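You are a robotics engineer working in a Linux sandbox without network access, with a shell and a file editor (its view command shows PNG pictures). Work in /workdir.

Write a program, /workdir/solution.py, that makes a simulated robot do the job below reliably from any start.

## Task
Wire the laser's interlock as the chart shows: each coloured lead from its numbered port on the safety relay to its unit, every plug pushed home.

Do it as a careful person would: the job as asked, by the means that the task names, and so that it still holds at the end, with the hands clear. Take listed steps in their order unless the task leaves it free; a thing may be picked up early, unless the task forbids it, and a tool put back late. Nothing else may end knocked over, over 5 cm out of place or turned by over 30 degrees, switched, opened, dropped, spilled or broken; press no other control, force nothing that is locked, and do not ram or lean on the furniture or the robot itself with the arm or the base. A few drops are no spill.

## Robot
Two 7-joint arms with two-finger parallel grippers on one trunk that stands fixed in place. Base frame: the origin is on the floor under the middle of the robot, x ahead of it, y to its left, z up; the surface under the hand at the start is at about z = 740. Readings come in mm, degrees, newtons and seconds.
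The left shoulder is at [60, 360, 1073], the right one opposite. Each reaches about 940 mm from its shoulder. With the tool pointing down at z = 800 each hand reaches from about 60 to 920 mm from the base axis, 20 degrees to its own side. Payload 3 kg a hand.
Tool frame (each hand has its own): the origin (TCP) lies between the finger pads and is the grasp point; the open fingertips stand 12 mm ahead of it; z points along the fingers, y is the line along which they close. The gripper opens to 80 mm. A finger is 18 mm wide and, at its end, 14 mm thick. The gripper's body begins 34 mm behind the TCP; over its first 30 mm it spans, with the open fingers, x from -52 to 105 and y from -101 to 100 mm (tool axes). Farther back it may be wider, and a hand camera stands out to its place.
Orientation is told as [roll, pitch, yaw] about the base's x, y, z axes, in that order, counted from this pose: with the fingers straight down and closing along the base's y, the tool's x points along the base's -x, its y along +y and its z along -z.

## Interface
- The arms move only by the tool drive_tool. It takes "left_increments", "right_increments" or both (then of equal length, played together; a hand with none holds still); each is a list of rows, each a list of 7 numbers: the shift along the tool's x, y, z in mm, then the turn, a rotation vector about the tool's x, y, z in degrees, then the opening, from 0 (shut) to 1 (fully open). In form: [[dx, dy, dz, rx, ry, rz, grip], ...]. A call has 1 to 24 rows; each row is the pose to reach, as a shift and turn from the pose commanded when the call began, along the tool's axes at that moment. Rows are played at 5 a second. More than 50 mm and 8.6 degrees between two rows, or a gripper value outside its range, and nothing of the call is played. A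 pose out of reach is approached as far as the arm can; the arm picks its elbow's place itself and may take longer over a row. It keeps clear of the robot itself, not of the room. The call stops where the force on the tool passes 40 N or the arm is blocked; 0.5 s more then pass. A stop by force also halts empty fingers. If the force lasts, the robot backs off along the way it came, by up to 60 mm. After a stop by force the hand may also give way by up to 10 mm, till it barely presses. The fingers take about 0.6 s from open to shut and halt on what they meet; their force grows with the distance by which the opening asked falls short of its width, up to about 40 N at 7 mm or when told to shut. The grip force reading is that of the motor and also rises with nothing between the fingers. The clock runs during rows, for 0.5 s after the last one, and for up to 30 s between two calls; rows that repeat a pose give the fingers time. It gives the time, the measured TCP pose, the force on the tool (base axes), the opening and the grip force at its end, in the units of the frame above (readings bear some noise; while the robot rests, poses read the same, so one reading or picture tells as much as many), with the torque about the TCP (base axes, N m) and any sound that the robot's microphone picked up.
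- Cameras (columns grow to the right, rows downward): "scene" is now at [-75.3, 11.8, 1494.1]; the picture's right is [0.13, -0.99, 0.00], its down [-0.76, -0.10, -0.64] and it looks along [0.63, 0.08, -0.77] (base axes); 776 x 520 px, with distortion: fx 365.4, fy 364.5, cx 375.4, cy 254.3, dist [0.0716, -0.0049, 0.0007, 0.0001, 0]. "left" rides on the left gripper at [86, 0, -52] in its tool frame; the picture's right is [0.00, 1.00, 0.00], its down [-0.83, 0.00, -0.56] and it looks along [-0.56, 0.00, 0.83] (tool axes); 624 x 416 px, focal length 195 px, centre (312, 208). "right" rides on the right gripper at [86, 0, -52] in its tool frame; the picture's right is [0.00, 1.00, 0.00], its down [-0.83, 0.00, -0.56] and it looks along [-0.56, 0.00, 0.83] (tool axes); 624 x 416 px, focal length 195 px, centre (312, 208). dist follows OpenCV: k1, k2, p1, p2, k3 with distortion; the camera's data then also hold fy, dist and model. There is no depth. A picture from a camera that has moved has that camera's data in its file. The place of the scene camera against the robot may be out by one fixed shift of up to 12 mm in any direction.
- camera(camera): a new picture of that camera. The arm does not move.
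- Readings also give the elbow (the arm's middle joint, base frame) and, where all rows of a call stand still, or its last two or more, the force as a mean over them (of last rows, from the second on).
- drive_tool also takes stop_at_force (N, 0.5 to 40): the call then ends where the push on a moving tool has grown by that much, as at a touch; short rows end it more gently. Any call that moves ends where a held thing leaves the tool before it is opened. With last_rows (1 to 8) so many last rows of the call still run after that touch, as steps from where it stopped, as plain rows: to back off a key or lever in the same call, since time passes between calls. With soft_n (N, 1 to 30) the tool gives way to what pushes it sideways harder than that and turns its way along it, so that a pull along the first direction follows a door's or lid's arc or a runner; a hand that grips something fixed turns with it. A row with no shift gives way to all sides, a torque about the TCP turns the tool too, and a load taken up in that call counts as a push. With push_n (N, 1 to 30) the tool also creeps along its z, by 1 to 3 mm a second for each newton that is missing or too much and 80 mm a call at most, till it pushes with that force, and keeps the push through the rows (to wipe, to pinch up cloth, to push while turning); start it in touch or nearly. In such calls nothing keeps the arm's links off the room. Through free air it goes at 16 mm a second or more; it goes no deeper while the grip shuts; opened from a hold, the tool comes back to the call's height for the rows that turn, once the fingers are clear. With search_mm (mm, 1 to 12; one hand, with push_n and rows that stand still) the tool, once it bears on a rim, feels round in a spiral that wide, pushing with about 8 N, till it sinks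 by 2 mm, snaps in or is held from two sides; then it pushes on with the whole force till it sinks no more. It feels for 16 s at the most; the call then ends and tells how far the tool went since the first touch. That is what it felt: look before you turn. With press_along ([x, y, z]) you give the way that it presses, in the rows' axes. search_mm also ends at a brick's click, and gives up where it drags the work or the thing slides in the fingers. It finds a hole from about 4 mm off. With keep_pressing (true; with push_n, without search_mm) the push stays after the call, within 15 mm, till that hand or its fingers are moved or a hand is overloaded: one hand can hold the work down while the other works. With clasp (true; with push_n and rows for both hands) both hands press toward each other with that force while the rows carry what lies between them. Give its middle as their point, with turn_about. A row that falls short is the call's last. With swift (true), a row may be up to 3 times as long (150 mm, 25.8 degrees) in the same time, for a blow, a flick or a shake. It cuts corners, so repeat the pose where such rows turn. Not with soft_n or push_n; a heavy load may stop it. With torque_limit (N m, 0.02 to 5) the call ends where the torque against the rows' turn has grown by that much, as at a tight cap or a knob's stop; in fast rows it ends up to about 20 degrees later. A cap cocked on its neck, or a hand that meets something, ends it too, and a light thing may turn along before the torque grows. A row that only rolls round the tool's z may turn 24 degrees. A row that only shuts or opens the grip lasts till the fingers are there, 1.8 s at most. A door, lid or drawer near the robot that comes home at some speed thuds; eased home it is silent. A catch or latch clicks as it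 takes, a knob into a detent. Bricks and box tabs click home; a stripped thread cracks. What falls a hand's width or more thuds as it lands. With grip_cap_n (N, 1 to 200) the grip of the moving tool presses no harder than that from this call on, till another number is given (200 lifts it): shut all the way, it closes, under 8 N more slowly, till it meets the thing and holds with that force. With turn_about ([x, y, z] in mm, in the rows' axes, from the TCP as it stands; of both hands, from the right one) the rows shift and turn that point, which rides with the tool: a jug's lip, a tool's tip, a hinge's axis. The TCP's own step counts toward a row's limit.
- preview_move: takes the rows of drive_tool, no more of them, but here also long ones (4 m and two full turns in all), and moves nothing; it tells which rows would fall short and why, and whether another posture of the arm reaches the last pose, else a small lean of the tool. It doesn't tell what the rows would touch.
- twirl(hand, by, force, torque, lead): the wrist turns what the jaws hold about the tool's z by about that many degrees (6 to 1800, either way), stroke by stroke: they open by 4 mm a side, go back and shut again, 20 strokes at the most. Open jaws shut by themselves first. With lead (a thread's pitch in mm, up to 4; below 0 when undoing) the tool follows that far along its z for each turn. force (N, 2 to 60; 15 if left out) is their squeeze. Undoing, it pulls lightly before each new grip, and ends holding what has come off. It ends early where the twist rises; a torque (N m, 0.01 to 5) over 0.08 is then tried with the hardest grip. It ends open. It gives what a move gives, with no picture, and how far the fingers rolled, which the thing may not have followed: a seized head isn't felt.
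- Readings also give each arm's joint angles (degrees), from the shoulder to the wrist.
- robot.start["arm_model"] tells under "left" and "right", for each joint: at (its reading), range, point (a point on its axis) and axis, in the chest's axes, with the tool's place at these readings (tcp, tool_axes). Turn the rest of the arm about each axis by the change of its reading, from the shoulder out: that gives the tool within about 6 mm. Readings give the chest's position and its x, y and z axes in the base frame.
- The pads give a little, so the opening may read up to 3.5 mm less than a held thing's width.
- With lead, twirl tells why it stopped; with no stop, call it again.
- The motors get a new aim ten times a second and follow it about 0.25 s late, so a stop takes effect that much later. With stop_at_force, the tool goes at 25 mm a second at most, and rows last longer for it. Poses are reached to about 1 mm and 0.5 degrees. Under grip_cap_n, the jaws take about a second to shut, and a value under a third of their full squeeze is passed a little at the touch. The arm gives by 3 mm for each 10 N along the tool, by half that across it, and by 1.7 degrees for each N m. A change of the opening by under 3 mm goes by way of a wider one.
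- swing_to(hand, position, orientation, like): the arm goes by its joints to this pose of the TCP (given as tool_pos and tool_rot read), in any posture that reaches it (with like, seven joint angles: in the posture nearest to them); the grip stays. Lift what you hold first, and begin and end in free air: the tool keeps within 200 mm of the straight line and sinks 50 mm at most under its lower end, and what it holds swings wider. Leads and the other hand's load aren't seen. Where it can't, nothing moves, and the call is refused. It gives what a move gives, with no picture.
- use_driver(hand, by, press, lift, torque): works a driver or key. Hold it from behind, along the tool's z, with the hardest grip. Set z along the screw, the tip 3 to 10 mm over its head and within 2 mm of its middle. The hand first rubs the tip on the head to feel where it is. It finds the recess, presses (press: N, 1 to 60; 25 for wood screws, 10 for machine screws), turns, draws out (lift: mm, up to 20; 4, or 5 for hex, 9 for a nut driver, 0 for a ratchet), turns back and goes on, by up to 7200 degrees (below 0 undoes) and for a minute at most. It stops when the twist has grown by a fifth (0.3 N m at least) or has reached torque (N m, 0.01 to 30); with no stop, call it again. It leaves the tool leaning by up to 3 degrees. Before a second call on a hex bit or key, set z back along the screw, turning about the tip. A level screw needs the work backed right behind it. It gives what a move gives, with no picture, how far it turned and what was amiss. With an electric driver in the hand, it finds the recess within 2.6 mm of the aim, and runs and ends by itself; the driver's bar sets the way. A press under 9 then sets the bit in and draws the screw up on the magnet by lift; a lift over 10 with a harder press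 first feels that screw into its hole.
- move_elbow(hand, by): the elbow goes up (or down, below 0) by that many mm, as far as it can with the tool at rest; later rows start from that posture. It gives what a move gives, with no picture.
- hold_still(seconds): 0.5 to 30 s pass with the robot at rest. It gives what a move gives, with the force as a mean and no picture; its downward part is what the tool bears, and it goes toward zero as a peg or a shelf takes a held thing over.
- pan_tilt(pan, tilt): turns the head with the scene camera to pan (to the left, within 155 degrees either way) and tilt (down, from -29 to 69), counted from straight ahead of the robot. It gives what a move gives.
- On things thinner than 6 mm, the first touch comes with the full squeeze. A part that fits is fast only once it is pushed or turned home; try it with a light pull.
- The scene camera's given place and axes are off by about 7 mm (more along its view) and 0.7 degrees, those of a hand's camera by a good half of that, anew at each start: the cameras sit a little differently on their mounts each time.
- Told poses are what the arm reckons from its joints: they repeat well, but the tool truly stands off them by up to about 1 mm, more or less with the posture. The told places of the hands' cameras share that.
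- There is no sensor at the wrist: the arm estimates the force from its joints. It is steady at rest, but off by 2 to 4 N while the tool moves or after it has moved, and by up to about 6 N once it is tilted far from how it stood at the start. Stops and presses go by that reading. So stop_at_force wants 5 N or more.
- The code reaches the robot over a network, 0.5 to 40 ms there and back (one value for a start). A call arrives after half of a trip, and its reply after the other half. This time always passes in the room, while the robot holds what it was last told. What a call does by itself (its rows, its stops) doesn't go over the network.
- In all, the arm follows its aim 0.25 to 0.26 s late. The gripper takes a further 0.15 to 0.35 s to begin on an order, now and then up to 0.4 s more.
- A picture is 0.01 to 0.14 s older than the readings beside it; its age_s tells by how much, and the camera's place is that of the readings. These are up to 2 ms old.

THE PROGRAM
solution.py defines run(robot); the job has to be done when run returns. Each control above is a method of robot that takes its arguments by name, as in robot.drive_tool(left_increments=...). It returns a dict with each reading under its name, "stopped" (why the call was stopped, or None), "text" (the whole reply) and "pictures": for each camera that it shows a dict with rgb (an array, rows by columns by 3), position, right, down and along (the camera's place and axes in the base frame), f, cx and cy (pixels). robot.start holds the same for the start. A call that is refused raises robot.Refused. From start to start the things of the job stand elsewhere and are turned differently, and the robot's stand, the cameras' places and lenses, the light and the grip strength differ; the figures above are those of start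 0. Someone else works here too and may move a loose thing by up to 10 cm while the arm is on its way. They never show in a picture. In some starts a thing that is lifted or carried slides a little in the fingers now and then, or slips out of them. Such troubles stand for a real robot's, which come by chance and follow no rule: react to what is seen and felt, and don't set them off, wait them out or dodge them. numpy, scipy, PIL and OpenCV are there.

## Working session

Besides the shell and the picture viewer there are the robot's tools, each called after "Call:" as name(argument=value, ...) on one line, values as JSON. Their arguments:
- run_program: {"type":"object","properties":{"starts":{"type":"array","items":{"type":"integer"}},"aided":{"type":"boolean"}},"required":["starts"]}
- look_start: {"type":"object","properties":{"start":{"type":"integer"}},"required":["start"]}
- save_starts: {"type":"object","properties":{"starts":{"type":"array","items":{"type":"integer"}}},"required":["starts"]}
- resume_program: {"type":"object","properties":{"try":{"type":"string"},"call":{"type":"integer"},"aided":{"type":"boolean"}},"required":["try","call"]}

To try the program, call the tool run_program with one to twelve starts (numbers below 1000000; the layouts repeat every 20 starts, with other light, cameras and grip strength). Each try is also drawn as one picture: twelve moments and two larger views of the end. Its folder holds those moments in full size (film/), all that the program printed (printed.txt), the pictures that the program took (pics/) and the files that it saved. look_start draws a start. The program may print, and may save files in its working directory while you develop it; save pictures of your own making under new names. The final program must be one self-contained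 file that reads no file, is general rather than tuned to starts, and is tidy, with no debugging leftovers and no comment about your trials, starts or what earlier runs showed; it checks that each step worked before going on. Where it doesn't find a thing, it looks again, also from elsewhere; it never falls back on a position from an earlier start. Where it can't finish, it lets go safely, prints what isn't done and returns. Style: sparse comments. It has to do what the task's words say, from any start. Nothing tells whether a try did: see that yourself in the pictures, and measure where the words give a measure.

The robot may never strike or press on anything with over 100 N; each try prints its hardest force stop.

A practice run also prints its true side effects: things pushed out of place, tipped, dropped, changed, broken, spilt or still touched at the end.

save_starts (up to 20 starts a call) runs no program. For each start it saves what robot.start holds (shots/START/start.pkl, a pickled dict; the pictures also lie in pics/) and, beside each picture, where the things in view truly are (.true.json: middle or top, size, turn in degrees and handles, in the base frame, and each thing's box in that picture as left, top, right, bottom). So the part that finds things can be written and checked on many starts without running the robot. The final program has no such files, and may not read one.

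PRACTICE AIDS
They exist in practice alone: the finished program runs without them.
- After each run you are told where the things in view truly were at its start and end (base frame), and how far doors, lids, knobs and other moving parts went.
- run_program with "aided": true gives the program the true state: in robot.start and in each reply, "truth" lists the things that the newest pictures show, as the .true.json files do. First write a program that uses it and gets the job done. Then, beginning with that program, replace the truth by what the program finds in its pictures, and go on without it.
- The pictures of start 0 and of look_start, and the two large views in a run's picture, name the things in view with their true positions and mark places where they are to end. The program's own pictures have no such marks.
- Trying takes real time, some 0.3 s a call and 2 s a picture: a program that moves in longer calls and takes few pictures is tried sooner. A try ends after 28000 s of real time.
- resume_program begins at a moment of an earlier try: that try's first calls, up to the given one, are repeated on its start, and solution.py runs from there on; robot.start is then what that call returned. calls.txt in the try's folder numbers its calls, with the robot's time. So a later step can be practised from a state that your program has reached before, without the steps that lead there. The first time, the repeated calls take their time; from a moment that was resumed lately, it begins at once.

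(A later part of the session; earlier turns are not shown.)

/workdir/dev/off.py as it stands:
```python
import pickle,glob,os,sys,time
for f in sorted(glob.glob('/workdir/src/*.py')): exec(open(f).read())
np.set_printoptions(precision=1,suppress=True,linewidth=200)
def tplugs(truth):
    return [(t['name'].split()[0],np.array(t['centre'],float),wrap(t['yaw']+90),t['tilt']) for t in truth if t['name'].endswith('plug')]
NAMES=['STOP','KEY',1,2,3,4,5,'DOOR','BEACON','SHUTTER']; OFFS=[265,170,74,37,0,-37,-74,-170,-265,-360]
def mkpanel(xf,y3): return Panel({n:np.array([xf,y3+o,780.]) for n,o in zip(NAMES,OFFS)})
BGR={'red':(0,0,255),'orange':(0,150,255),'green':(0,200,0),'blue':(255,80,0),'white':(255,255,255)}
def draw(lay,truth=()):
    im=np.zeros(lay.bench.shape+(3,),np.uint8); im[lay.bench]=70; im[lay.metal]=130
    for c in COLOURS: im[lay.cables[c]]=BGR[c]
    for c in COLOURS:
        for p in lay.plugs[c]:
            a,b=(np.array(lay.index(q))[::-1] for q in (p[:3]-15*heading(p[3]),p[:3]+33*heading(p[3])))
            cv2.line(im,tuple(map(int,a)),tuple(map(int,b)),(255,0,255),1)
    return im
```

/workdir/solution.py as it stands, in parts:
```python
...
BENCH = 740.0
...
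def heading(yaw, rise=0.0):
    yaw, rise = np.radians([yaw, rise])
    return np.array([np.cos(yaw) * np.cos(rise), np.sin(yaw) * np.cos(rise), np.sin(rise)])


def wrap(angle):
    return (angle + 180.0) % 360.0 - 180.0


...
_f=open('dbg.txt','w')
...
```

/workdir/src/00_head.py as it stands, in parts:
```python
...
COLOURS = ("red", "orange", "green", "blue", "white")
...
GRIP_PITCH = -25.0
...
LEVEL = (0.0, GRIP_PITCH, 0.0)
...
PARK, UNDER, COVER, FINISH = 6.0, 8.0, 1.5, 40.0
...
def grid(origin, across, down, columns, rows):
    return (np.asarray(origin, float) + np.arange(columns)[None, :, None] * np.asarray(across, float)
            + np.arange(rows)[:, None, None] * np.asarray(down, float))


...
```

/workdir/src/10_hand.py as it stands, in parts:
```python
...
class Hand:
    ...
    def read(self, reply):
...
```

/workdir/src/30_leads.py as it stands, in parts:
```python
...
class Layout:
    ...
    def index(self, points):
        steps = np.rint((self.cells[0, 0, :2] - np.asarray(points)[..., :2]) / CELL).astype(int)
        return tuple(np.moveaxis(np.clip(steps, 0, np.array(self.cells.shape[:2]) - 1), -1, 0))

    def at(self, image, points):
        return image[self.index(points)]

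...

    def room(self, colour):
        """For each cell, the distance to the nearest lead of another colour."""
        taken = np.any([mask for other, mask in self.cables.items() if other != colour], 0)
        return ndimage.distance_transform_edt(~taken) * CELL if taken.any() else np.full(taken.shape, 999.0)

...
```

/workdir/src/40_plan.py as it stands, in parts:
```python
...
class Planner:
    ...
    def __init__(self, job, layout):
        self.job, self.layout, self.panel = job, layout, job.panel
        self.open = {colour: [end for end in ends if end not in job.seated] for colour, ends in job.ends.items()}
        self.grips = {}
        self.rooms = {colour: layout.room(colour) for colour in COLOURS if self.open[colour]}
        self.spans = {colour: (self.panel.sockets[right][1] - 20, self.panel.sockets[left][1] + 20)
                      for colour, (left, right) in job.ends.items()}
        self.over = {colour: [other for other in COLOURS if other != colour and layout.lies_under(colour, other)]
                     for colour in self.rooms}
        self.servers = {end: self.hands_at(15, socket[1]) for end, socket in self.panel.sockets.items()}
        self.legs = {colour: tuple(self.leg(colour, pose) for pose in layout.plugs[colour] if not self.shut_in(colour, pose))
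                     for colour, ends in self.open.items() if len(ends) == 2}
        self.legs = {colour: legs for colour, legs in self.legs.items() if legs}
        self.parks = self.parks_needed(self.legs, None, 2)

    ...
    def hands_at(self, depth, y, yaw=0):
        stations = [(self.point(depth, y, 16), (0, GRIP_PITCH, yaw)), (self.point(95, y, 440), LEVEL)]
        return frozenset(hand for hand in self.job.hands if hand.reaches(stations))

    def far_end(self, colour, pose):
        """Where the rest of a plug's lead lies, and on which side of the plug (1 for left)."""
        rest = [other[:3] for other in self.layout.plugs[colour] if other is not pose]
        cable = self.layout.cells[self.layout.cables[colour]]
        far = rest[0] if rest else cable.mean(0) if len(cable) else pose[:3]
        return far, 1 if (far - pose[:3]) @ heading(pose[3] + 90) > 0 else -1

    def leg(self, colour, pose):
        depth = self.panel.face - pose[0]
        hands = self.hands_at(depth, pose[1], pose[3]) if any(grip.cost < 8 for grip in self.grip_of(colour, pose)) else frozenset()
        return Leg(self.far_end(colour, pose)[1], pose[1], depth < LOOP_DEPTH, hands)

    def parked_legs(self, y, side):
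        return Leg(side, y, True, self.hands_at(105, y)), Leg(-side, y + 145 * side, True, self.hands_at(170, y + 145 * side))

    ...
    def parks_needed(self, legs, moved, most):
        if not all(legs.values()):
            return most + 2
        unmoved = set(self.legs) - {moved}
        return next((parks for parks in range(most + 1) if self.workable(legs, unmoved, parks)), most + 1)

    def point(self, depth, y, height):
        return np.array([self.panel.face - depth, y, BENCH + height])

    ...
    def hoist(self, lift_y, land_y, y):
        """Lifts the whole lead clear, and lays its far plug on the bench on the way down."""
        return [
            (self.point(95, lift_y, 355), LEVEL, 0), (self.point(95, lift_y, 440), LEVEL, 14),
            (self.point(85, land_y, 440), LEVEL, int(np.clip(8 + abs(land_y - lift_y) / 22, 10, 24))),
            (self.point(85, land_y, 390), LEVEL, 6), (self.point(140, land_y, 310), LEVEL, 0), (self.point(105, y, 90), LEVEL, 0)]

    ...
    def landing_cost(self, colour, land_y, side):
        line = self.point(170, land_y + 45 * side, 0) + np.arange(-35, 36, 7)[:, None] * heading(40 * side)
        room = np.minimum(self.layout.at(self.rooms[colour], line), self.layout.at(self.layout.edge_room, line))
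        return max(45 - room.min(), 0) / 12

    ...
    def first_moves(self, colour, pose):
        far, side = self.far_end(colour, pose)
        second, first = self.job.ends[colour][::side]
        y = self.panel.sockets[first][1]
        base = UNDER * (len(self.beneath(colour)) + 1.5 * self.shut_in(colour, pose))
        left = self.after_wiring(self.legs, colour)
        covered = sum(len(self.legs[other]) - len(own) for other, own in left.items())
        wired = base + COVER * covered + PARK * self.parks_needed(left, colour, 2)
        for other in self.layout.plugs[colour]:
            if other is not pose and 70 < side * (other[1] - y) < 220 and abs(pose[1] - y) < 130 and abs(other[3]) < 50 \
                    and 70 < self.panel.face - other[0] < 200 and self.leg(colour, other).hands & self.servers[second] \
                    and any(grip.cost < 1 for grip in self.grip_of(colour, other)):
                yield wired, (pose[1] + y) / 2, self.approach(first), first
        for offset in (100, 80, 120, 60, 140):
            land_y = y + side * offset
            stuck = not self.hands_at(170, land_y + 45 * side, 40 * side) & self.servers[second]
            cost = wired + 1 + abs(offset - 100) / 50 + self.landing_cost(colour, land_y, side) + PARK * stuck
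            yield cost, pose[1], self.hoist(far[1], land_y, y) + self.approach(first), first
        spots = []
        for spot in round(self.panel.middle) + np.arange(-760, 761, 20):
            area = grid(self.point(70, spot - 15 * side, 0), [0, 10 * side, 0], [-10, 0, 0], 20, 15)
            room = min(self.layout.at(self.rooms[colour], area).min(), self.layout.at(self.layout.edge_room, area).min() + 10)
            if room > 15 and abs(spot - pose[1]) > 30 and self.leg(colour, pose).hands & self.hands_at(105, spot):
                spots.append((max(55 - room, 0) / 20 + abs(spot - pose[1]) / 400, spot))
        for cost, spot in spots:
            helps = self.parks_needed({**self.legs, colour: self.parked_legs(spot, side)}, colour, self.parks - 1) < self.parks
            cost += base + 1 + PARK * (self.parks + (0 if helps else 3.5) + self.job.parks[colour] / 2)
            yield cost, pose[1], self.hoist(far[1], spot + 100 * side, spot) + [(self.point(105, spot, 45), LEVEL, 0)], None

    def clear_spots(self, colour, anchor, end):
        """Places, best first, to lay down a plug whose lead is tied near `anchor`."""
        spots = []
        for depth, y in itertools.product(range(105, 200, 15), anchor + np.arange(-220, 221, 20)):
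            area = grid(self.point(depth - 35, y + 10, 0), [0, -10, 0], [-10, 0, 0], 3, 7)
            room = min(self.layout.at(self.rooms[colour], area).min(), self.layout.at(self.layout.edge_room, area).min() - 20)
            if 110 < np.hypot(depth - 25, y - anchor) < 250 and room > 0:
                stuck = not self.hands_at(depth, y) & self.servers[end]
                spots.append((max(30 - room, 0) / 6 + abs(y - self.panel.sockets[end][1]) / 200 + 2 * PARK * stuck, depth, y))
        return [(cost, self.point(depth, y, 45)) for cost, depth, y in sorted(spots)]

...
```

```bash
cd /workdir && python3 - <<'E'
s=open('/workdir/src/40_plan.py').read()
a=s.index('        spots = []\n        for spot in round('); b=s.index('    def clear_spots')
s=s[:a]+'''        apart = self.layout.room(other for other in COLOURS if other != colour and self.open[other])
        for spot in round(self.panel.middle) + np.arange(-760, 761, 20):
            room = self.layout.at(apart, grid(self.point(70, spot - 15 * side, 0), [0, 10 * side, 0], [-10, 0, 0], 20, 15)).min()
            if room > 15 and abs(spot - pose[1]) > 30 and self.leg(colour, pose).hands & self.hands_at(105, spot):
                helps = self.parks_needed({**self.legs, colour: self.parked_legs(spot, side)}, colour, self.parks - 1) < self.parks
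                cost = base + 1 + PARK * (self.parks + (0 if helps else 3.5) + self.job.parks[colour] / 2)
                cost += max(55 - room, 0) / 20 + abs(spot - pose[1]) / 400 + self.landing_cost(colour, spot + 100 * side, side)
                for depth in (105, 165):
                    room = self.spot_room(colour, depth, spot)
                    if room > 12:
                        yield (cost + max(30 - room, 0) / 6 + 2 * (depth > 105), pose[1],
                               self.hoist(far[1], spot + 100 * side, spot) + [(self.point(depth, spot, 45), LEVEL, 0)], None)

    def spot_room(self, colour, depth, y):
        area = grid(self.point(depth - 35, y + 10, 0), [0, -10, 0], [-10, 0, 0], 3, 7)
        return min(self.layout.at(self.rooms[colour], area).min(), self.layout.at(self.layout.edge_room, area).min() - 20)

'''+s[b:]
s=s.replace('''            area = grid(self.point(depth - 35, y + 10, 0), [0, -10, 0], [-10, 0, 0], 3, 7)
            room = min(self.layout.at(self.rooms[colour], area).min(), self.layout.at(self.layout.edge_room, area).min() - 20)
''','''            room = self.spot_room(colour, depth, y)
''')
s=s.replace("layout.room(colour) for colour in COLOURS if self.open[colour]}","layout.room(set(COLOURS) - {colour}) for colour in COLOURS if self.open[colour]}")
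s=s.replace("for offset in (100, 80, 120, 60, 140):","for offset in (100, 80, 120, 60, 140, 40, 20):")
s=s.replace("if any(leg.hands & self.servers[self.job.ends[colour][leg.side > 0]] for leg in own) \\","if any(leg.hands & self.starters(colour, leg.side) for leg in own) \\")
s=s.replace('''    def far_end(self''','''    def starters(self, colour, side):
        """The hands that can seat a lead's first plug when the rest of the lead lies to that side."""
        end = self.job.ends[colour][side > 0]
        return self.servers[end] & self.hands_at(85, self.panel.sockets[end][1] + 25 * side)

    def far_end(self''')
s=s.replace('''        stations = [(self.point(depth, y, 16), (0, GRIP_PITCH, yaw)), (self.point(95, y, 440), LEVEL)]
''','''        stations = [(self.point(depth, y, 16), (0, GRIP_PITCH, yaw)), (self.point(85, y, 440), LEVEL)]
''')
open('/workdir/src/40_plan.py','w').write(s)
s=open('/workdir/src/30_leads.py').read()
s=s.replace('''    def room(self, colour):
        """For each cell, the distance to the nearest lead of another colour."""
        taken = np.any([mask for other, mask in self.cables.items() if other != colour], 0)
''','''    def room(self, colours):
        """For each cell, the distance to the nearest lead of these colours."""
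        taken = np.any([self.cables[colour] for colour in colours] + [np.zeros_like(self.bench)], 0)
''')
open('/workdir/src/30_leads.py','w').write(s)
E
(timeout 100 python3 -X faulthandler -c "
import faulthandler,sys;faulthandler.dump_traceback_later(80);sys.argv=['',7,8,9];exec(open('dev/t_plan.py').read())" > tmp/p1 2>&1 & timeout 100 python3 dev/t_plan.py 18 16 5 > tmp/p2; wait); cat tmp/p1 tmp/p2; free -m
```

```text
7 779 143 Lo^(272) Lr-ST Lr-2 Rg^(-427) Rw^4 Lw-KE Rb^SH Rb-5 Rg^DO Lg-1 Lo^3 Ro-BE 6s
8 683 46 Lr-ST Lr-2 Rb^(-547) Rg^1 Lg-DO Lo^3 Lo-BE Rb^5 Rb-SH Rw^4 Rw-KE 5s
9 752 11 Rw^(-287) Rg^(-527) Rb^SH Rb-5 Lo^3 Ro-BE Lr-ST Lr-2 Rg^DO Rg-1 Rw^4 Lw-KE 5s
18 680 98 Lo^(192) Lg^(432) Lr^ST Lr-2 Rb^SH Rb-5 Lg^1 Lg-DO Lo^3 Lo-BE Rw^4 Lw-KE 7s
16 781 89 Rw^(-267) Lr-ST Lr-2 Lb^5 Rb-SH Lg-DO Lg-1 Lo^3 Ro-BE Rw^4 Lw-KE 5s
5 706 3 Lo^(172) Lr^ST Lr-2 Rg^(-707) Rb^SH Rb-5 Rg^DO Rg-1 Lo^3 Ro-BE Rw^4 Rw-KE 6s
               total        used        free      shared  buff/cache   available
Mem:            3984         579        3296          13         327        3405
Swap:              0           0           0
```

```bash
cd /workdir && cat > dev/dbg.py <<'E'


import pickle as _pk, time as _time, traceback as _tb
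LOG=[]; _f=open('dbg.txt','w'); _N=[0,0.0]
np.set_printoptions(precision=1,suppress=True,linewidth=220)
def dbg(*a): _f.write('%3d %4.0f '%tuple(_N)+' '.join(map(str,a))+'\n'); _f.flush()
_print=print
def print(*a): _print(*a); dbg('!!',*a)
def extra(r): return [l[:130] for l in r['text'].split('\n') if l and not l.startswith(('left_','right_','chest','head','time_s','left joints','right joints'))]
class _Robot:
    def __init__(s,r): s.r=r; s.start=r.start; s.Refused=r.Refused; s.last=None
    def __getattr__(s,n):
        def call(**k):
            try: r=getattr(s.r,n)(**k)
            except s.Refused as e: dbg('!! REFUSED',n,e); raise
            _N[0]+=1; _N[1]=r.get('time_s',_N[1]); s.last=r
            if n=='swing_to': dbg('   swing',k['hand'],np.array(k['position']),np.round(k['like']).astype(int),np.round(r[k['hand']+'_joint angles']).astype(int))
            return r
        return call
def _wrap(cls,name):
    def deco(f):
        old=getattr(cls,name); setattr(cls,name,lambda self,*a,**k:f(old,self,*a,**k))
    return deco
JOB=[None]
def _rel(p):
    P=JOB[0] and JOB[0].panel
    return np.array(p[:3])-([P.face,P.sockets[3][1],BENCH] if P else 0)
@_wrap(Job,'__init__')
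def _(old,self,robot): JOB[0]=self; old(self,robot)
@_wrap(Hand,'look')
def _(old,self):
    v=old(self); import sys
    fr=sys._getframe(2); names=[]
    while fr and len(names)<6: names.append(fr.f_code.co_name); fr=fr.f_back
    tag=[n for n in names if n not in('look','_','<lambda>')][0]; self.truth=self.robot.last.get('truth')
    LOG.append(dict(n=_N[0],tag=tag,side=self.side,mount=self.mount.copy(),pos=self.pos.copy(),angles=self.angles.copy(),gap=self.gap,truth=self.truth,seated=set(JOB[0].seated),colour=getattr(JOB[0],'_c',None)))
    return v
@_wrap(Hand,'play')
def _(old,self,poses,**o):
    r=old(self,poses,**o); e=extra(self.reply)
    if o or r or e or (self.opening==0 and len(poses)==4): dbg('   play',self.side[0],{k:v for k,v in o.items() if k!='press_along'},_rel(self.pos),'F',self.force,'gap',self.gap,e)
    return r
@_wrap(Planner,'best')
def _(old,self):
    t=_time.process_time(); m=old(self); L=self.layout
    dbg('SEE',{c:[tuple(int(x) for x in (*_rel(p)[:2],p[3])) for p in P] for c,P in L.plugs.items() if P},{c:o for c,o in self.over.items() if o},'parks',self.parks)
    if m: dbg('MOVE',m.hand.side,m.colour,_rel(m.pose),round(m.pose[3]),'->',m.socket or _rel(m.route[-1][0]),'hoist %d'%_rel(m.route[4][0])[1] if any(l[2] for l in m.route) else '','grip %.1f'%m.grip.cost,'cpu %.1f'%(_time.process_time()-t)); self.job._c=m.colour
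    return m
def _truth(hand,colour,near):
    T=[t for t in getattr(hand,'truth',None) or [] if t['name']==colour+' plug']
    if not T: return None
    t=min(T,key=lambda t:np.linalg.norm(np.array(t['centre'])-near)); a=wrap(t['yaw']+90)
    return np.array(t['centre'])-5*heading(a)-near,float(a),t['tilt']
_grips=grips
def grips(panel,pose,obs):
    g=_grips(panel,pose,obs); import sys
    if sys._getframe(1).f_code.co_name=='take' and g: dbg('   close',_rel(pose),pose[3:],'best %.1f'%g[0].cost,np.array(g[0].angles),g[0].opening,g[0].back,'truth',[_truth(h,JOB[0]._c,pose[:3]) for h in JOB[0].hands if abs(h.pos[1]-pose[1])<60 and h.pos[2]<900])
    return g
@_wrap(Job,'held_height')
def _(old,self,hand,colour,back):
    r=old(self,hand,colour,back); dbg('   held',np.round(r,2).tolist(),'back',back,'truth',_truth(hand,colour,hand.pos)); return r
@_wrap(Job,'find_panel')
def _(old,self):
    old(self); dbg('PANEL',round(self.panel.face,1),round(self.panel.sockets[3][1],1),self.hands[0].mount,self.hands[1].mount,self.ends)
_run=run
def run(robot):
    try: _run(_Robot(robot))
    except Exception: dbg('!! CRASH',_tb.format_exc())
    finally: dbg('END',sorted(map(str,JOB[0].seated))); _pk.dump(dict(log=LOG,sockets=JOB[0].panel and JOB[0].panel.sockets),open('log.pkl','wb'))
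E
cat > dev/build.sh <<'E'
#!/bin/sh
cd /workdir; if [ "$1" = final ]; then cat src/*.py > solution.py; else cat src/*.py dev/dbg.py > solution.py; fi; python3 -m py_compile solution.py; python3 -m pyflakes solution.py 2>/dev/null; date
E
chmod +x dev/build.sh; dev/build.sh
```

```text
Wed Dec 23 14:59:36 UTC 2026
```

Call:
run_program(starts=[8,11,0,13], aided=true)

```text
start 8: the program ran to its end; ended at 583 s after 350 calls; force stops 0; side effects: none; picture: runs/011_start8/film.png
truly, at the start (base frame, mm): green lead middle [476.0, -194.0, 743.0]; green plug middle [564.0, -99.0, 747.0], turned -70.0 degrees; green plug middle [602.0, -217.0, 747.0], turned -72.0 degrees; red lead middle [497.0, 178.0, 743.0]; red plug middle [617.0, 223.0, 747.0], turned -97.0 degrees; red plug middle [602.0, 104.0, 747.0], turned -97.0 degrees; orange lead middle [519.0, 332.0, 743.0]; orange plug middle [621.0, 410.0, 747.0], turned -81.0 degrees; orange plug middle [640.0, 291.0, 747.0], turned -81.0 degrees; white lead middle [491.0, -358.0, 743.0]; white plug middle [600.0, -289.0, 747.0], turned -86.0 degrees; white plug middle [609.0, -409.0, 747.0], turned -86.0 degrees; blue lead middle [529.0, -53.0, 743.0]; blue plug middle [644.0, 4.0, 747.0], turned -92.0 degrees; blue plug middle [641.0, -116.0, 747.0], turned -91.0 degrees; wiring chart middle [944.0, 7.0, 873.0], turned -94.0 degrees
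truly, at the end (base frame, mm): green lead middle [584.0, -4.0, 760.0]; green plug middle [679.0, 119.0, 780.0], turned -90.0 degrees; green plug middle [679.0, -125.0, 780.0], turned -90.0 degrees; red lead middle [580.0, 196.0, 759.0]; red plug middle [679.0, 310.0, 780.0], turned -90.0 degrees; red plug middle [679.0, 82.0, 780.0], turned -90.0 degrees; orange lead middle [588.0, -87.0, 761.0]; orange plug middle [679.0, 45.0, 779.0], turned -91.0 degrees; orange plug middle [680.0, -220.0, 780.0], turned -90.0 degrees; white lead middle [523.0, 211.0, 752.0]; white plug middle [679.0, 216.0, 780.0], turned -91.0 degrees; white plug middle [549.0, 100.0, 747.0], turned -124.0 degrees; blue lead middle [597.0, -172.0, 761.0]; blue plug middle [679.0, -29.0, 780.0], turned -90.0 degrees; blue plug middle [680.0, -315.0, 780.0], turned -90.0 degrees
the left hand did not get through: it fell short
the left hand did not get through: it fell short
the right hand did not get through: it fell short
{'STOP': np.float64(0.4186243169295949), 'KEY': np.float64(-0.04342024754362228), 1: np.float64(0.9567912831315653), 2: np.float64(0.976762846230713), 3: np.float64(1.703092419539189), 5: np.float64(0.4723028512386236), 'DOOR': np.float64(-0.1878979099449225), 'BEACON': np.float64(0.4628406446493045), 'SHUTTER': np.float64(-0.3716593809733695)}

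start 11: the program ran to its end; ended at 499 s after 313 calls; force stops 0; side effects: none; picture: runs/011_start11/film.png
truly, at the start (base frame, mm): green lead middle [424.0, -22.0, 742.0]; green plug middle [542.0, 30.0, 747.0], turned -93.0 degrees; green plug middle [531.0, -92.0, 748.0], turned -95.0 degrees; red lead middle [475.0, 161.0, 743.0]; red plug middle [587.0, 223.0, 747.0], turned -89.0 degrees; red plug middle [590.0, 103.0, 747.0], turned -89.0 degrees; orange lead middle [443.0, 316.0, 743.0]; orange plug middle [544.0, 396.0, 747.0], turned -79.0 degrees; orange plug middle [566.0, 278.0, 747.0], turned -79.0 degrees; white lead middle [487.0, -328.0, 743.0]; white plug middle [599.0, -267.0, 747.0], turned -90.0 degrees; white plug middle [600.0, -387.0, 747.0], turned -90.0 degrees; blue lead middle [525.0, -45.0, 743.0]; blue plug middle [632.0, 27.0, 747.0], turned -83.0 degrees; blue plug middle [644.0, -93.0, 747.0], turned -84.0 degrees
truly, at the end (base frame, mm): green lead middle [585.0, -3.0, 761.0]; green plug middle [680.0, -125.0, 780.0], turned 90.0 degrees; green plug middle [679.0, 119.0, 780.0], turned 90.0 degrees; red lead middle [580.0, 196.0, 760.0]; red plug middle [679.0, 310.0, 780.0], turned -90.0 degrees; red plug middle [679.0, 82.0, 780.0], turned -90.0 degrees; orange lead middle [588.0, -87.0, 762.0]; orange plug middle [679.0, 45.0, 780.0], turned -90.0 degrees; orange plug middle [680.0, -220.0, 780.0], turned -90.0 degrees; white lead middle [524.0, 10.0, 752.0]; white plug middle [561.0, 104.0, 747.0], turned -65.0 degrees; white plug middle [679.0, 8.0, 780.0], turned -90.0 degrees; blue lead middle [597.0, -172.0, 761.0]; blue plug middle [680.0, -29.0, 780.0], turned -90.0 degrees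; blue plug middle [680.0, -315.0, 780.0], turned -90.0 degrees
the left hand did not get through: it fell short
no room for the fingers at the green plug
the right hand did not get through: it fell short
the left hand did not get through: it fell short
the right hand did not get through: it fell short
the right hand did not get through: it fell short
{'STOP': np.float64(-0.2128543713321278), 1: np.float64(-0.3025538633149836), 2: np.float64(-0.2831752973232824), 3: np.float64(0.3333117626062858), 4: np.float64(-1.093529075051947), 5: np.float64(-0.21819261891528186), 'DOOR': np.float64(-0.08791738090053514), 'BEACON': np.float64(-0.1820968360734696), 'SHUTTER': np.float64(-0.6985000112921398)}

start 0: the program ran to its end; ended at 524 s after 301 calls; force stops 0; side effects: none; picture: runs/011_start0/film.png
truly, at the start (base frame, mm): green lead middle [382.0, -32.0, 743.0]; green plug middle [502.0, 11.0, 747.0], turned -98.0 degrees; green plug middle [485.0, -107.0, 747.0], turned -98.0 degrees; red lead middle [435.0, 242.0, 743.0]; red plug middle [527.0, 331.0, 747.0], turned -74.0 degrees; red plug middle [561.0, 216.0, 747.0], turned -74.0 degrees; orange lead middle [372.0, 377.0, 742.0]; orange plug middle [499.0, 397.0, 747.0], turned -109.0 degrees; orange plug middle [460.0, 284.0, 747.0], turned -109.0 degrees; white lead middle [476.0, -218.0, 743.0]; white plug middle [593.0, -165.0, 747.0], turned -93.0 degrees; white plug middle [586.0, -285.0, 747.0], turned -93.0 degrees; blue lead middle [471.0, 79.0, 743.0]; blue plug middle [580.0, 142.0, 747.0], turned -86.0 degrees; blue plug middle [589.0, 23.0, 747.0], turned -86.0 degrees
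truly, at the end (base frame, mm): green lead middle [535.0, 97.0, 758.0]; green plug middle [629.0, 219.0, 780.0], turned -90.0 degrees; green plug middle [629.0, -25.0, 780.0], turned -90.0 degrees; red lead middle [531.0, 295.0, 760.0]; red plug middle [629.0, 410.0, 780.0], turned -90.0 degrees; red plug middle [629.0, 182.0, 780.0], turned -90.0 degrees; orange lead middle [539.0, 12.0, 761.0]; orange plug middle [629.0, 145.0, 780.0], turned -90.0 degrees; orange plug middle [629.0, -120.0, 780.0], turned -90.0 degrees; white lead middle [476.0, -218.0, 743.0]; white plug middle [593.0, -165.0, 747.0], turned -93.0 degrees; white plug middle [586.0, -285.0, 747.0], turned -93.0 degrees; blue lead middle [543.0, -70.0, 765.0]; blue plug middle [629.0, 71.0, 780.0], turned -89.0 degrees; blue plug middle [629.0, -214.0, 780.0], turned -92.0 degrees
the left hand did not get through: it fell short
the right hand did not get through: it fell short
the left hand did not get through: it fell short
the left hand did not get through: it fell short
the right hand did not get through: it fell short
the left hand did not get through: it fell short
{'STOP': np.float64(-0.13887646411035348), 1: np.float64(0.21588616691724383), 2: np.float64(0.4004546217522602), 3: np.float64(1.1170048530509575), 5: np.float64(0.5405565162786843), 'DOOR': np.float64(0.8791856673917664), 'BEACON': np.float64(1.2495093104673742), 'SHUTTER': np.float64(1.14998965257098)}

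start 13: the program ran to its end; ended at 571 s after 333 calls; force stops 0; side effects: none; picture: runs/011_start13/film.png
truly, at the start (base frame, mm): green lead middle [461.0, -62.0, 743.0]; green plug middle [589.0, -58.0, 747.0], turned -116.0 degrees; green plug middle [536.0, -166.0, 747.0], turned -116.0 degrees; red lead middle [473.0, 218.0, 743.0]; red plug middle [580.0, 286.0, 747.0], turned -88.0 degrees; red plug middle [592.0, 166.0, 747.0], turned -86.0 degrees; orange lead middle [462.0, 316.0, 745.0]; orange plug middle [587.0, 333.0, 747.0], turned -110.0 degrees; orange plug middle [549.0, 220.0, 747.0], turned -112.0 degrees; white lead middle [520.0, -387.0, 743.0]; white plug middle [586.0, -277.0, 747.0], turned -59.0 degrees; white plug middle [647.0, -380.0, 747.0], turned -59.0 degrees; blue lead middle [465.0, 67.0, 743.0]; blue plug middle [582.0, 120.0, 747.0], turned -93.0 degrees; blue plug middle [575.0, 0.0, 747.0], turned -93.0 degrees
truly, at the end (base frame, mm): green lead middle [534.0, 47.0, 758.0]; green plug middle [629.0, 169.0, 780.0], turned -90.0 degrees; green plug middle [630.0, -75.0, 780.0], turned -90.0 degrees; red lead middle [531.0, 246.0, 759.0]; red plug middle [629.0, 360.0, 780.0], turned -90.0 degrees; red plug middle [629.0, 132.0, 780.0], turned -90.0 degrees; orange lead middle [538.0, -38.0, 761.0]; orange plug middle [629.0, 95.0, 780.0], turned -90.0 degrees; orange plug middle [630.0, -170.0, 780.0], turned -90.0 degrees; white lead middle [468.0, 61.0, 752.0]; white plug middle [478.0, 178.0, 747.0], turned -48.0 degrees; white plug middle [629.0, 58.0, 780.0], turned -90.0 degrees; blue lead middle [545.0, -121.0, 765.0]; blue plug middle [629.0, 21.0, 780.0], turned -90.0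 degrees; blue plug middle [630.0, -265.0, 780.0], turned -90.0 degrees
the left hand did not get through: it fell short
the left hand did not get through: it fell short
the left hand did not get through: it fell short
the left hand did not get through: it fell short
the left hand did not get through: it fell short
the right hand did not get through: it fell short
the right hand did not get through: it fell short
{'STOP': np.float64(0.3052990158905686), 1: np.float64(0.1447238175790062), 2: np.float64(1.3821243864505277), 3: np.float64(1.8870578996683207), 4: np.float64(-0.2473578912722587), 5: np.float64(0.8584357430331693), 'DOOR': np.float64(0.08014253384783387), 'BEACON': np.float64(0.8082339337273652), 'SHUTTER': np.float64(-0.08321740087023954)}
```

```bash
cd /workdir; ls; ls runs | tail -20; wc -l src/*.py dev/*.py; cat dev/build.sh
```

```text
__pycache__
dev
pics
runs
shots
solution.py
src
start0
tmp
005_start1
005_start10
005_start16
005_start19
005_start4
005_start5
005_start7
006_start0
006_start16
006_start5
007_start0
008_start0
009_start0
010_start11
010_start2
010_start8
011_start0
011_start11
011_start13
011_start8
   90 src/00_head.py
  166 src/10_hand.py
  118 src/20_panel.py
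  201 src/30_leads.py
  219 src/40_plan.py
  232 src/50_job.py
   28 dev/base0.py
   22 dev/common.py
   69 dev/dbg.py
   64 dev/exp1.py
   41 dev/exp2.py
   15 dev/exp3.py
   25 dev/exp4.py
   25 dev/exp5.py
   16 dev/geo.py
   13 dev/mont.py
   16 dev/off.py
   10 dev/t_arm.py
   34 dev/t_ba.py
   28 dev/t_fit.py
   26 dev/t_held.py
   28 dev/t_ik.py
   11 dev/t_lay.py
   58 dev/t_plan.py
   42 dev/t_ring.py
 1597 total
#!/bin/sh
cd /workdir; if [ "$1" = final ]; then cat src/*.py > solution.py; else cat src/*.py dev/dbg.py > solution.py; fi; python3 -m py_compile solution.py; python3 -m pyflakes solution.py 2>/dev/null; date
```

```bash
cd /workdir; cat src/00_head.py src/10_hand.py
```

```text
"""Wires the laser's interlock: reads the chart, finds sockets and plugs, seats each plug."""
import functools
import itertools
from collections import Counter, namedtuple

import cv2
import numpy as np
from PIL import Image, ImageDraw, ImageFont
from scipy import ndimage
from scipy.optimize import least_squares, linear_sum_assignment
from scipy.spatial.transform import Rotation

COLOURS = ("red", "orange", "green", "blue", "white")
HUES = {"red": (-5, 19, 1.1), "orange": (28, 14, 1.3), "green": (143, 32, 0.55), "blue": (224, 25, 1.0)}
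UNITS = ("STOP", "KEY", "DOOR", "BEACON", "SHUTTER")
BENCH = 740.0
SOCKET_HEIGHT = 40.0
PORT_PITCH = 37.0
BODY_RADIUS = 7.3
GRIP_BACK = 33.5
PLUG_STEPS = ((24.2, 42.5, BODY_RADIUS), (42.0, 44.5, 6.3), (44.0, 46.5, 5.1), (46.0, 60.0, 3.7))
SAFE_HEIGHT = BENCH + 210
STRAIGHT_ELBOW = 27.0
FULL_STRETCH = 708.0
GRIP_PITCH = -25.0
GRIP_HEIGHT = 9.0
SEATED_DEPTH = 12.0
CELL = 1.5
LEVEL = (0.0, GRIP_PITCH, 0.0)
LOOP_DEPTH = 190.0
PARK, UNDER, COVER, FINISH = 6.0, 8.0, 1.5, 40.0
UP = np.array([0.0, 0.0, 1.0])
HAND_OUTLINE = np.array([(ahead, side * left) for side in (1, -1) for ahead, left in
                         ((33, 0), (33, 30), (15, 66), (-3, 103), (-36, 103), (-70, 103), (-120, 20))])
CALIBRATION = ((-200, 0, 260, (0, 0, 0)), (-110, 0, 180, (0, 0, 0)), (-80, -70, 120, (0, -25, 35)),
               (-70, 0, 130, (0, -45, 0)), (-80, 70, 120, (0, -25, -35)))
TOOL_DOWN = np.diag([-1.0, 1.0, -1.0])


class Trouble(Exception):
    pass


def orientation(roll, pitch, yaw):
    return Rotation.from_euler("xyz", [roll, pitch, yaw], degrees=True).as_matrix() @ TOOL_DOWN


def heading(yaw, rise=0.0):
    yaw, rise = np.radians([yaw, rise])
    return np.array([np.cos(yaw) * np.cos(rise), np.sin(yaw) * np.cos(rise), np.sin(rise)])


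def wrap(angle):
    return (angle + 180.0) % 360.0 - 180.0


def grid(origin, across, down, columns, rows):
    return (np.asarray(origin, float) + np.arange(columns)[None, :, None] * np.asarray(across, float)
            + np.arange(rows)[:, None, None] * np.asarray(down, float))


class View:
    """A hand camera's picture; `mount` corrects its told place (mm) and axes (degrees)."""

    def __init__(self, picture, mount):
        self.rgb = picture["rgb"].astype(np.float32)
        self.grey = self.rgb.mean(2)
        self.f = picture["f"]
        self.centre = np.array([picture["cx"], picture["cy"]]) - 0.5
        self.told_place = np.array(picture["position"], float)
        u, _, vt = np.linalg.svd([picture["right"], picture["down"], picture["along"]])
        self.told_axes = u @ vt
        self.correct(mount)

    def correct(self, mount):
        self.place = self.told_place + mount[:3] @ self.told_axes
        self.axes = Rotation.from_rotvec(mount[3:], degrees=True).as_matrix() @ self.told_axes

    def project(self, points):
        seen = (points - self.place) @ self.axes.T
        return self.centre + self.f * seen[..., :2] / np.maximum(seen[..., 2:], 1e-3)

    def sample(self, image, points):
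        uv = np.clip(self.project(points), -9999, 9999).astype(np.float32)
        return cv2.remap(image, uv[..., 0], uv[..., 1], cv2.INTER_LINEAR)

    def rays(self):
        v, u = np.indices(self.grey.shape)
        rays = np.dstack([(u - self.centre[0]) / self.f, (v - self.centre[1]) / self.f, np.ones(u.shape)]) @ self.axes
        return (rays / np.linalg.norm(rays, axis=2, keepdims=True)).astype(np.float32)


def interpolate(start, stations, step):
    """Poses along straight lines through stations, each a place and a roll-pitch-yaw."""
    poses, (pos, angles) = [], (np.asarray(part, float) for part in start)
    for goal, turn in stations:
        goal, turn = np.asarray(goal, float), np.asarray(turn, float)
        count = int(max(np.linalg.norm(goal - pos) / step, np.linalg.norm(turn - angles) / 7.0)) + 1
        for share in np.arange(1, count + 1) / count:
            poses.append((pos + share * (goal - pos), orientation(*(angles + share * (turn - angles)))))
        pos, angles = goal, turn
    return poses


class Arm:
    """Kinematics for batches of postures, to foresee which one gets through a route best."""

    def __init__(self, start, side):
        model, chest = start["arm_model"][side], np.array(start["chest axes"], float)
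        self.points = start["chest position"] + model["point"] @ chest
        self.axes = model["axis"] @ chest / np.linalg.norm(model["axis"], axis=1, keepdims=True)
        self.tcp = start["chest position"] + model["tcp"] @ chest
        self.tool = (model["tool_axes"] @ chest).T
        self.zero = np.array(model["at"], float)
        self.low, self.high = np.array(model["range"], float).T
        self.low[3] = max(self.low[3], STRAIGHT_ELBOW)
        self.seeds = np.random.default_rng(0).uniform([-70, -30, -80, 60, -90, 20, -150], [90, 60, 80, 150, 90, 130, 70], (48, 7))

    def chain(self, joints):
        turns = Rotation.from_rotvec((self.axes * np.radians(joints - self.zero)[..., None]).reshape(-1, 3))
        turns = turns.as_matrix().reshape(-1, 7, 3, 3)
        rot, shift, axes, points = np.tile(np.eye(3), (len(joints), 1, 1)), 0.0, [], []
        for k, point in enumerate(self.points):
            axes.append(rot @ self.axes[k])
            points.append(rot @ point + shift)
            rot = rot @ turns[:, k]
            shift = points[-1] - rot @ point
        axes, points, pos = np.stack(axes, 1), np.stack(points, 1), rot @ self.tcp + shift
        return pos, rot @ self.tool, np.dstack([np.cross(axes, pos[:, None] - points) / 1000, axes]), points[:, 3]

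    def track(self, joints, pos, rot, rounds):
        for _ in range(rounds):
            now, turned, jacobian, elbow = self.chain(joints)
            error = np.c_[(pos - now) / 1000, Rotation.from_matrix(rot @ turned.transpose(0, 2, 1)).as_rotvec()]
            weights = np.linalg.solve(jacobian.transpose(0, 2, 1) @ jacobian + 1e-4 * np.eye(6), error[..., None])
            change = np.degrees(jacobian @ weights)[..., 0]
            change /= np.maximum(abs(change).max(1, keepdims=True) / 25.0, 1.0)
            joints = np.clip(joints + change, self.low, self.high)
        return joints, np.linalg.norm(error * [1000, 1000, 1000, 200, 200, 200], axis=1), elbow

    def strain(self, joints, poses):
        """For each posture, how badly the arm would fare along the poses; inf where it would fall short."""
        room, cramp, jump, miss, travel = 99.0, 0.0, 0.0, 0.0, 0.0
        for pos, rot in poses:
            after, error, elbow = self.track(joints, pos, rot, 3)
            room = np.minimum(room, np.minimum(after - self.low, self.high - after).min(1))
            inward = 260 - elbow[:, 1] * np.sign(self.points[0, 1])
            cramp, miss = np.maximum(cramp, np.maximum(BENCH + 260 - elbow[:, 2], inward)), np.maximum(miss, error)
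            jump, travel = np.maximum(jump, abs(after - joints).max(1)), travel + abs(after - joints).sum(1)
            joints = after
        cost = (np.maximum(24 - room, 0) / 8) ** 2 + (cramp / 50) ** 2
        cost += (np.maximum(jump - 15, 0) / 12) ** 2 + travel / len(poses) / 15
        return np.where((miss < 4) & (room > 3), cost, np.inf)

    def best_posture(self, stations):
        joints, error, _ = self.track(self.seeds, np.asarray(stations[0][0], float), orientation(*stations[0][1]), 22)
        if error.min() > 2:
            return np.inf, None
        joints = joints[error < 2]
        cost = self.strain(joints, interpolate(stations[0], stations, 50.0)) + np.sum(abs(joints[:, :3]) > 100, 1)
        return cost.min(), joints[cost.argmin()]

    def stretch(self, pos, angles):
        """How far the wrist would be from the shoulder."""
        axis = orientation(*angles)[:, 2]
        line = pos - 207.0 * axis - self.points[0]
        along = line @ axis
        return np.hypot(along, np.linalg.norm(line - along * axis) - 88.0)


class Hand:
    def __init__(self, robot, side):
        self.robot, self.side = robot, side
        self.arm = Arm(robot.start, side)
        self.rest = (np.array([400.0, 600.0 if side == "left" else -600.0, BENCH + 310]), (0, 0, 0))
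        self.mount = np.zeros(6)
        self.opening = 80.0
        self.read(robot.start)

    def read(self, reply):
        self.reply = reply
        self.angles = np.array(reply[self.side + "_tool_rot"], float)
        self.pos = np.array(reply[self.side + "_tool_pos"], float)
        self.rot = orientation(*self.angles)
        self.force = np.array(reply[self.side + "_contact_force"], float)
        self.gap = reply[self.side + "_finger_gap"]
        self.joints = np.array(reply[self.side + "_joint angles"], float)

    def play(self, poses, **options):
        """Plays up to 24 poses and returns why they were stopped, or None."""
        rows = [[*((pos - self.pos) @ self.rot), *Rotation.from_matrix(self.rot.T @ rot).as_rotvec(degrees=True),
                 self.opening / 80.0] for pos, rot in poses]
        self.read(self.robot.drive_tool(**{self.side + "_increments": np.array(rows).tolist()}, **options))
        return self.reply["stopped"]

    def trace(self, poses, **options):
        for first in range(0, len(poses), 24):
            part = poses[first:first + 24]
            stopped = self.play(part, **options)
            turn = Rotation.from_matrix(self.rot.T @ part[-1][1]).magnitude()
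            if stopped or np.linalg.norm(self.pos - part[-1][0]) > 6 or turn > np.radians(2.5):
                raise Trouble(f"the {self.side} hand did not get through: {stopped or 'it fell short'}")

    def follow(self, stations, step=40.0):
        self.trace(interpolate((self.pos, self.angles), stations, step))

    def move(self, pos, angles=None, step=40.0):
        self.follow([(pos, self.angles if angles is None else angles)], step)

    def glide(self, pos, rows):
        """Moves with a soft start and stop, so that a hanging lead does not swing."""
        legs = int(np.linalg.norm(pos - self.pos) / rows / 24.0) + 1
        time = np.arange(1, rows + 1) / rows
        for start, end in itertools.pairwise(np.linspace(self.pos, pos, legs + 1)):
            self.trace([(start + share * (end - start), self.rot) for share in time ** 3 * (10 - 15 * time + 6 * time ** 2)])

    def feel(self, pos, angles, step, force):
        """Moves gently toward a pose; tells whether it met something."""
        return bool(self.play(interpolate((self.pos, self.angles), [(pos, angles)], step)[:24], stop_at_force=force))

    def set_fingers(self, opening):
        self.opening = opening
        self.play([(self.pos, self.rot)] * 4)

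    def holds_plug(self):
        return self.opening == 0 and 11.5 < self.gap < 16

    def press(self, force, **options):
        self.play([(self.pos, self.rot)] * 7, push_n=force, press_along=self.rot[0].tolist(), **options)

    def look(self):
        return View(self.robot.camera(camera=self.side)["pictures"][self.side], self.mount)

    def reaches(self, stations):
        return max(self.arm.stretch(np.asarray(pos, float), angles) for pos, angles in stations) < FULL_STRETCH

    def begin(self, stations):
        """Goes to the first station, in free air, with a posture that suits the stations after it."""
        kept = self.arm.strain(self.joints[None], interpolate((self.pos, self.angles), stations, 50.0))[0]
        cost, joints = self.arm.best_posture(stations) if kept > 2.5 else (np.inf, None)
        if cost < kept - 1.0:
            try:
                self.read(self.robot.swing_to(hand=self.side, position=list(map(float, stations[0][0])),
                                              orientation=list(map(float, stations[0][1])), like=joints.tolist()))
            except self.robot.Refused:
                pass
        if np.linalg.norm(self.pos - stations[0][0]) > 3 or abs(self.angles - stations[0][1]).max() > 2:
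            self.move(*stations[0], step=44.0)

    def rise(self):
        if self.pos[2] < SAFE_HEIGHT - 10:
            self.move([*self.pos[:2], SAFE_HEIGHT])

    def park(self):
        self.rise()
        self.begin([self.rest])
```

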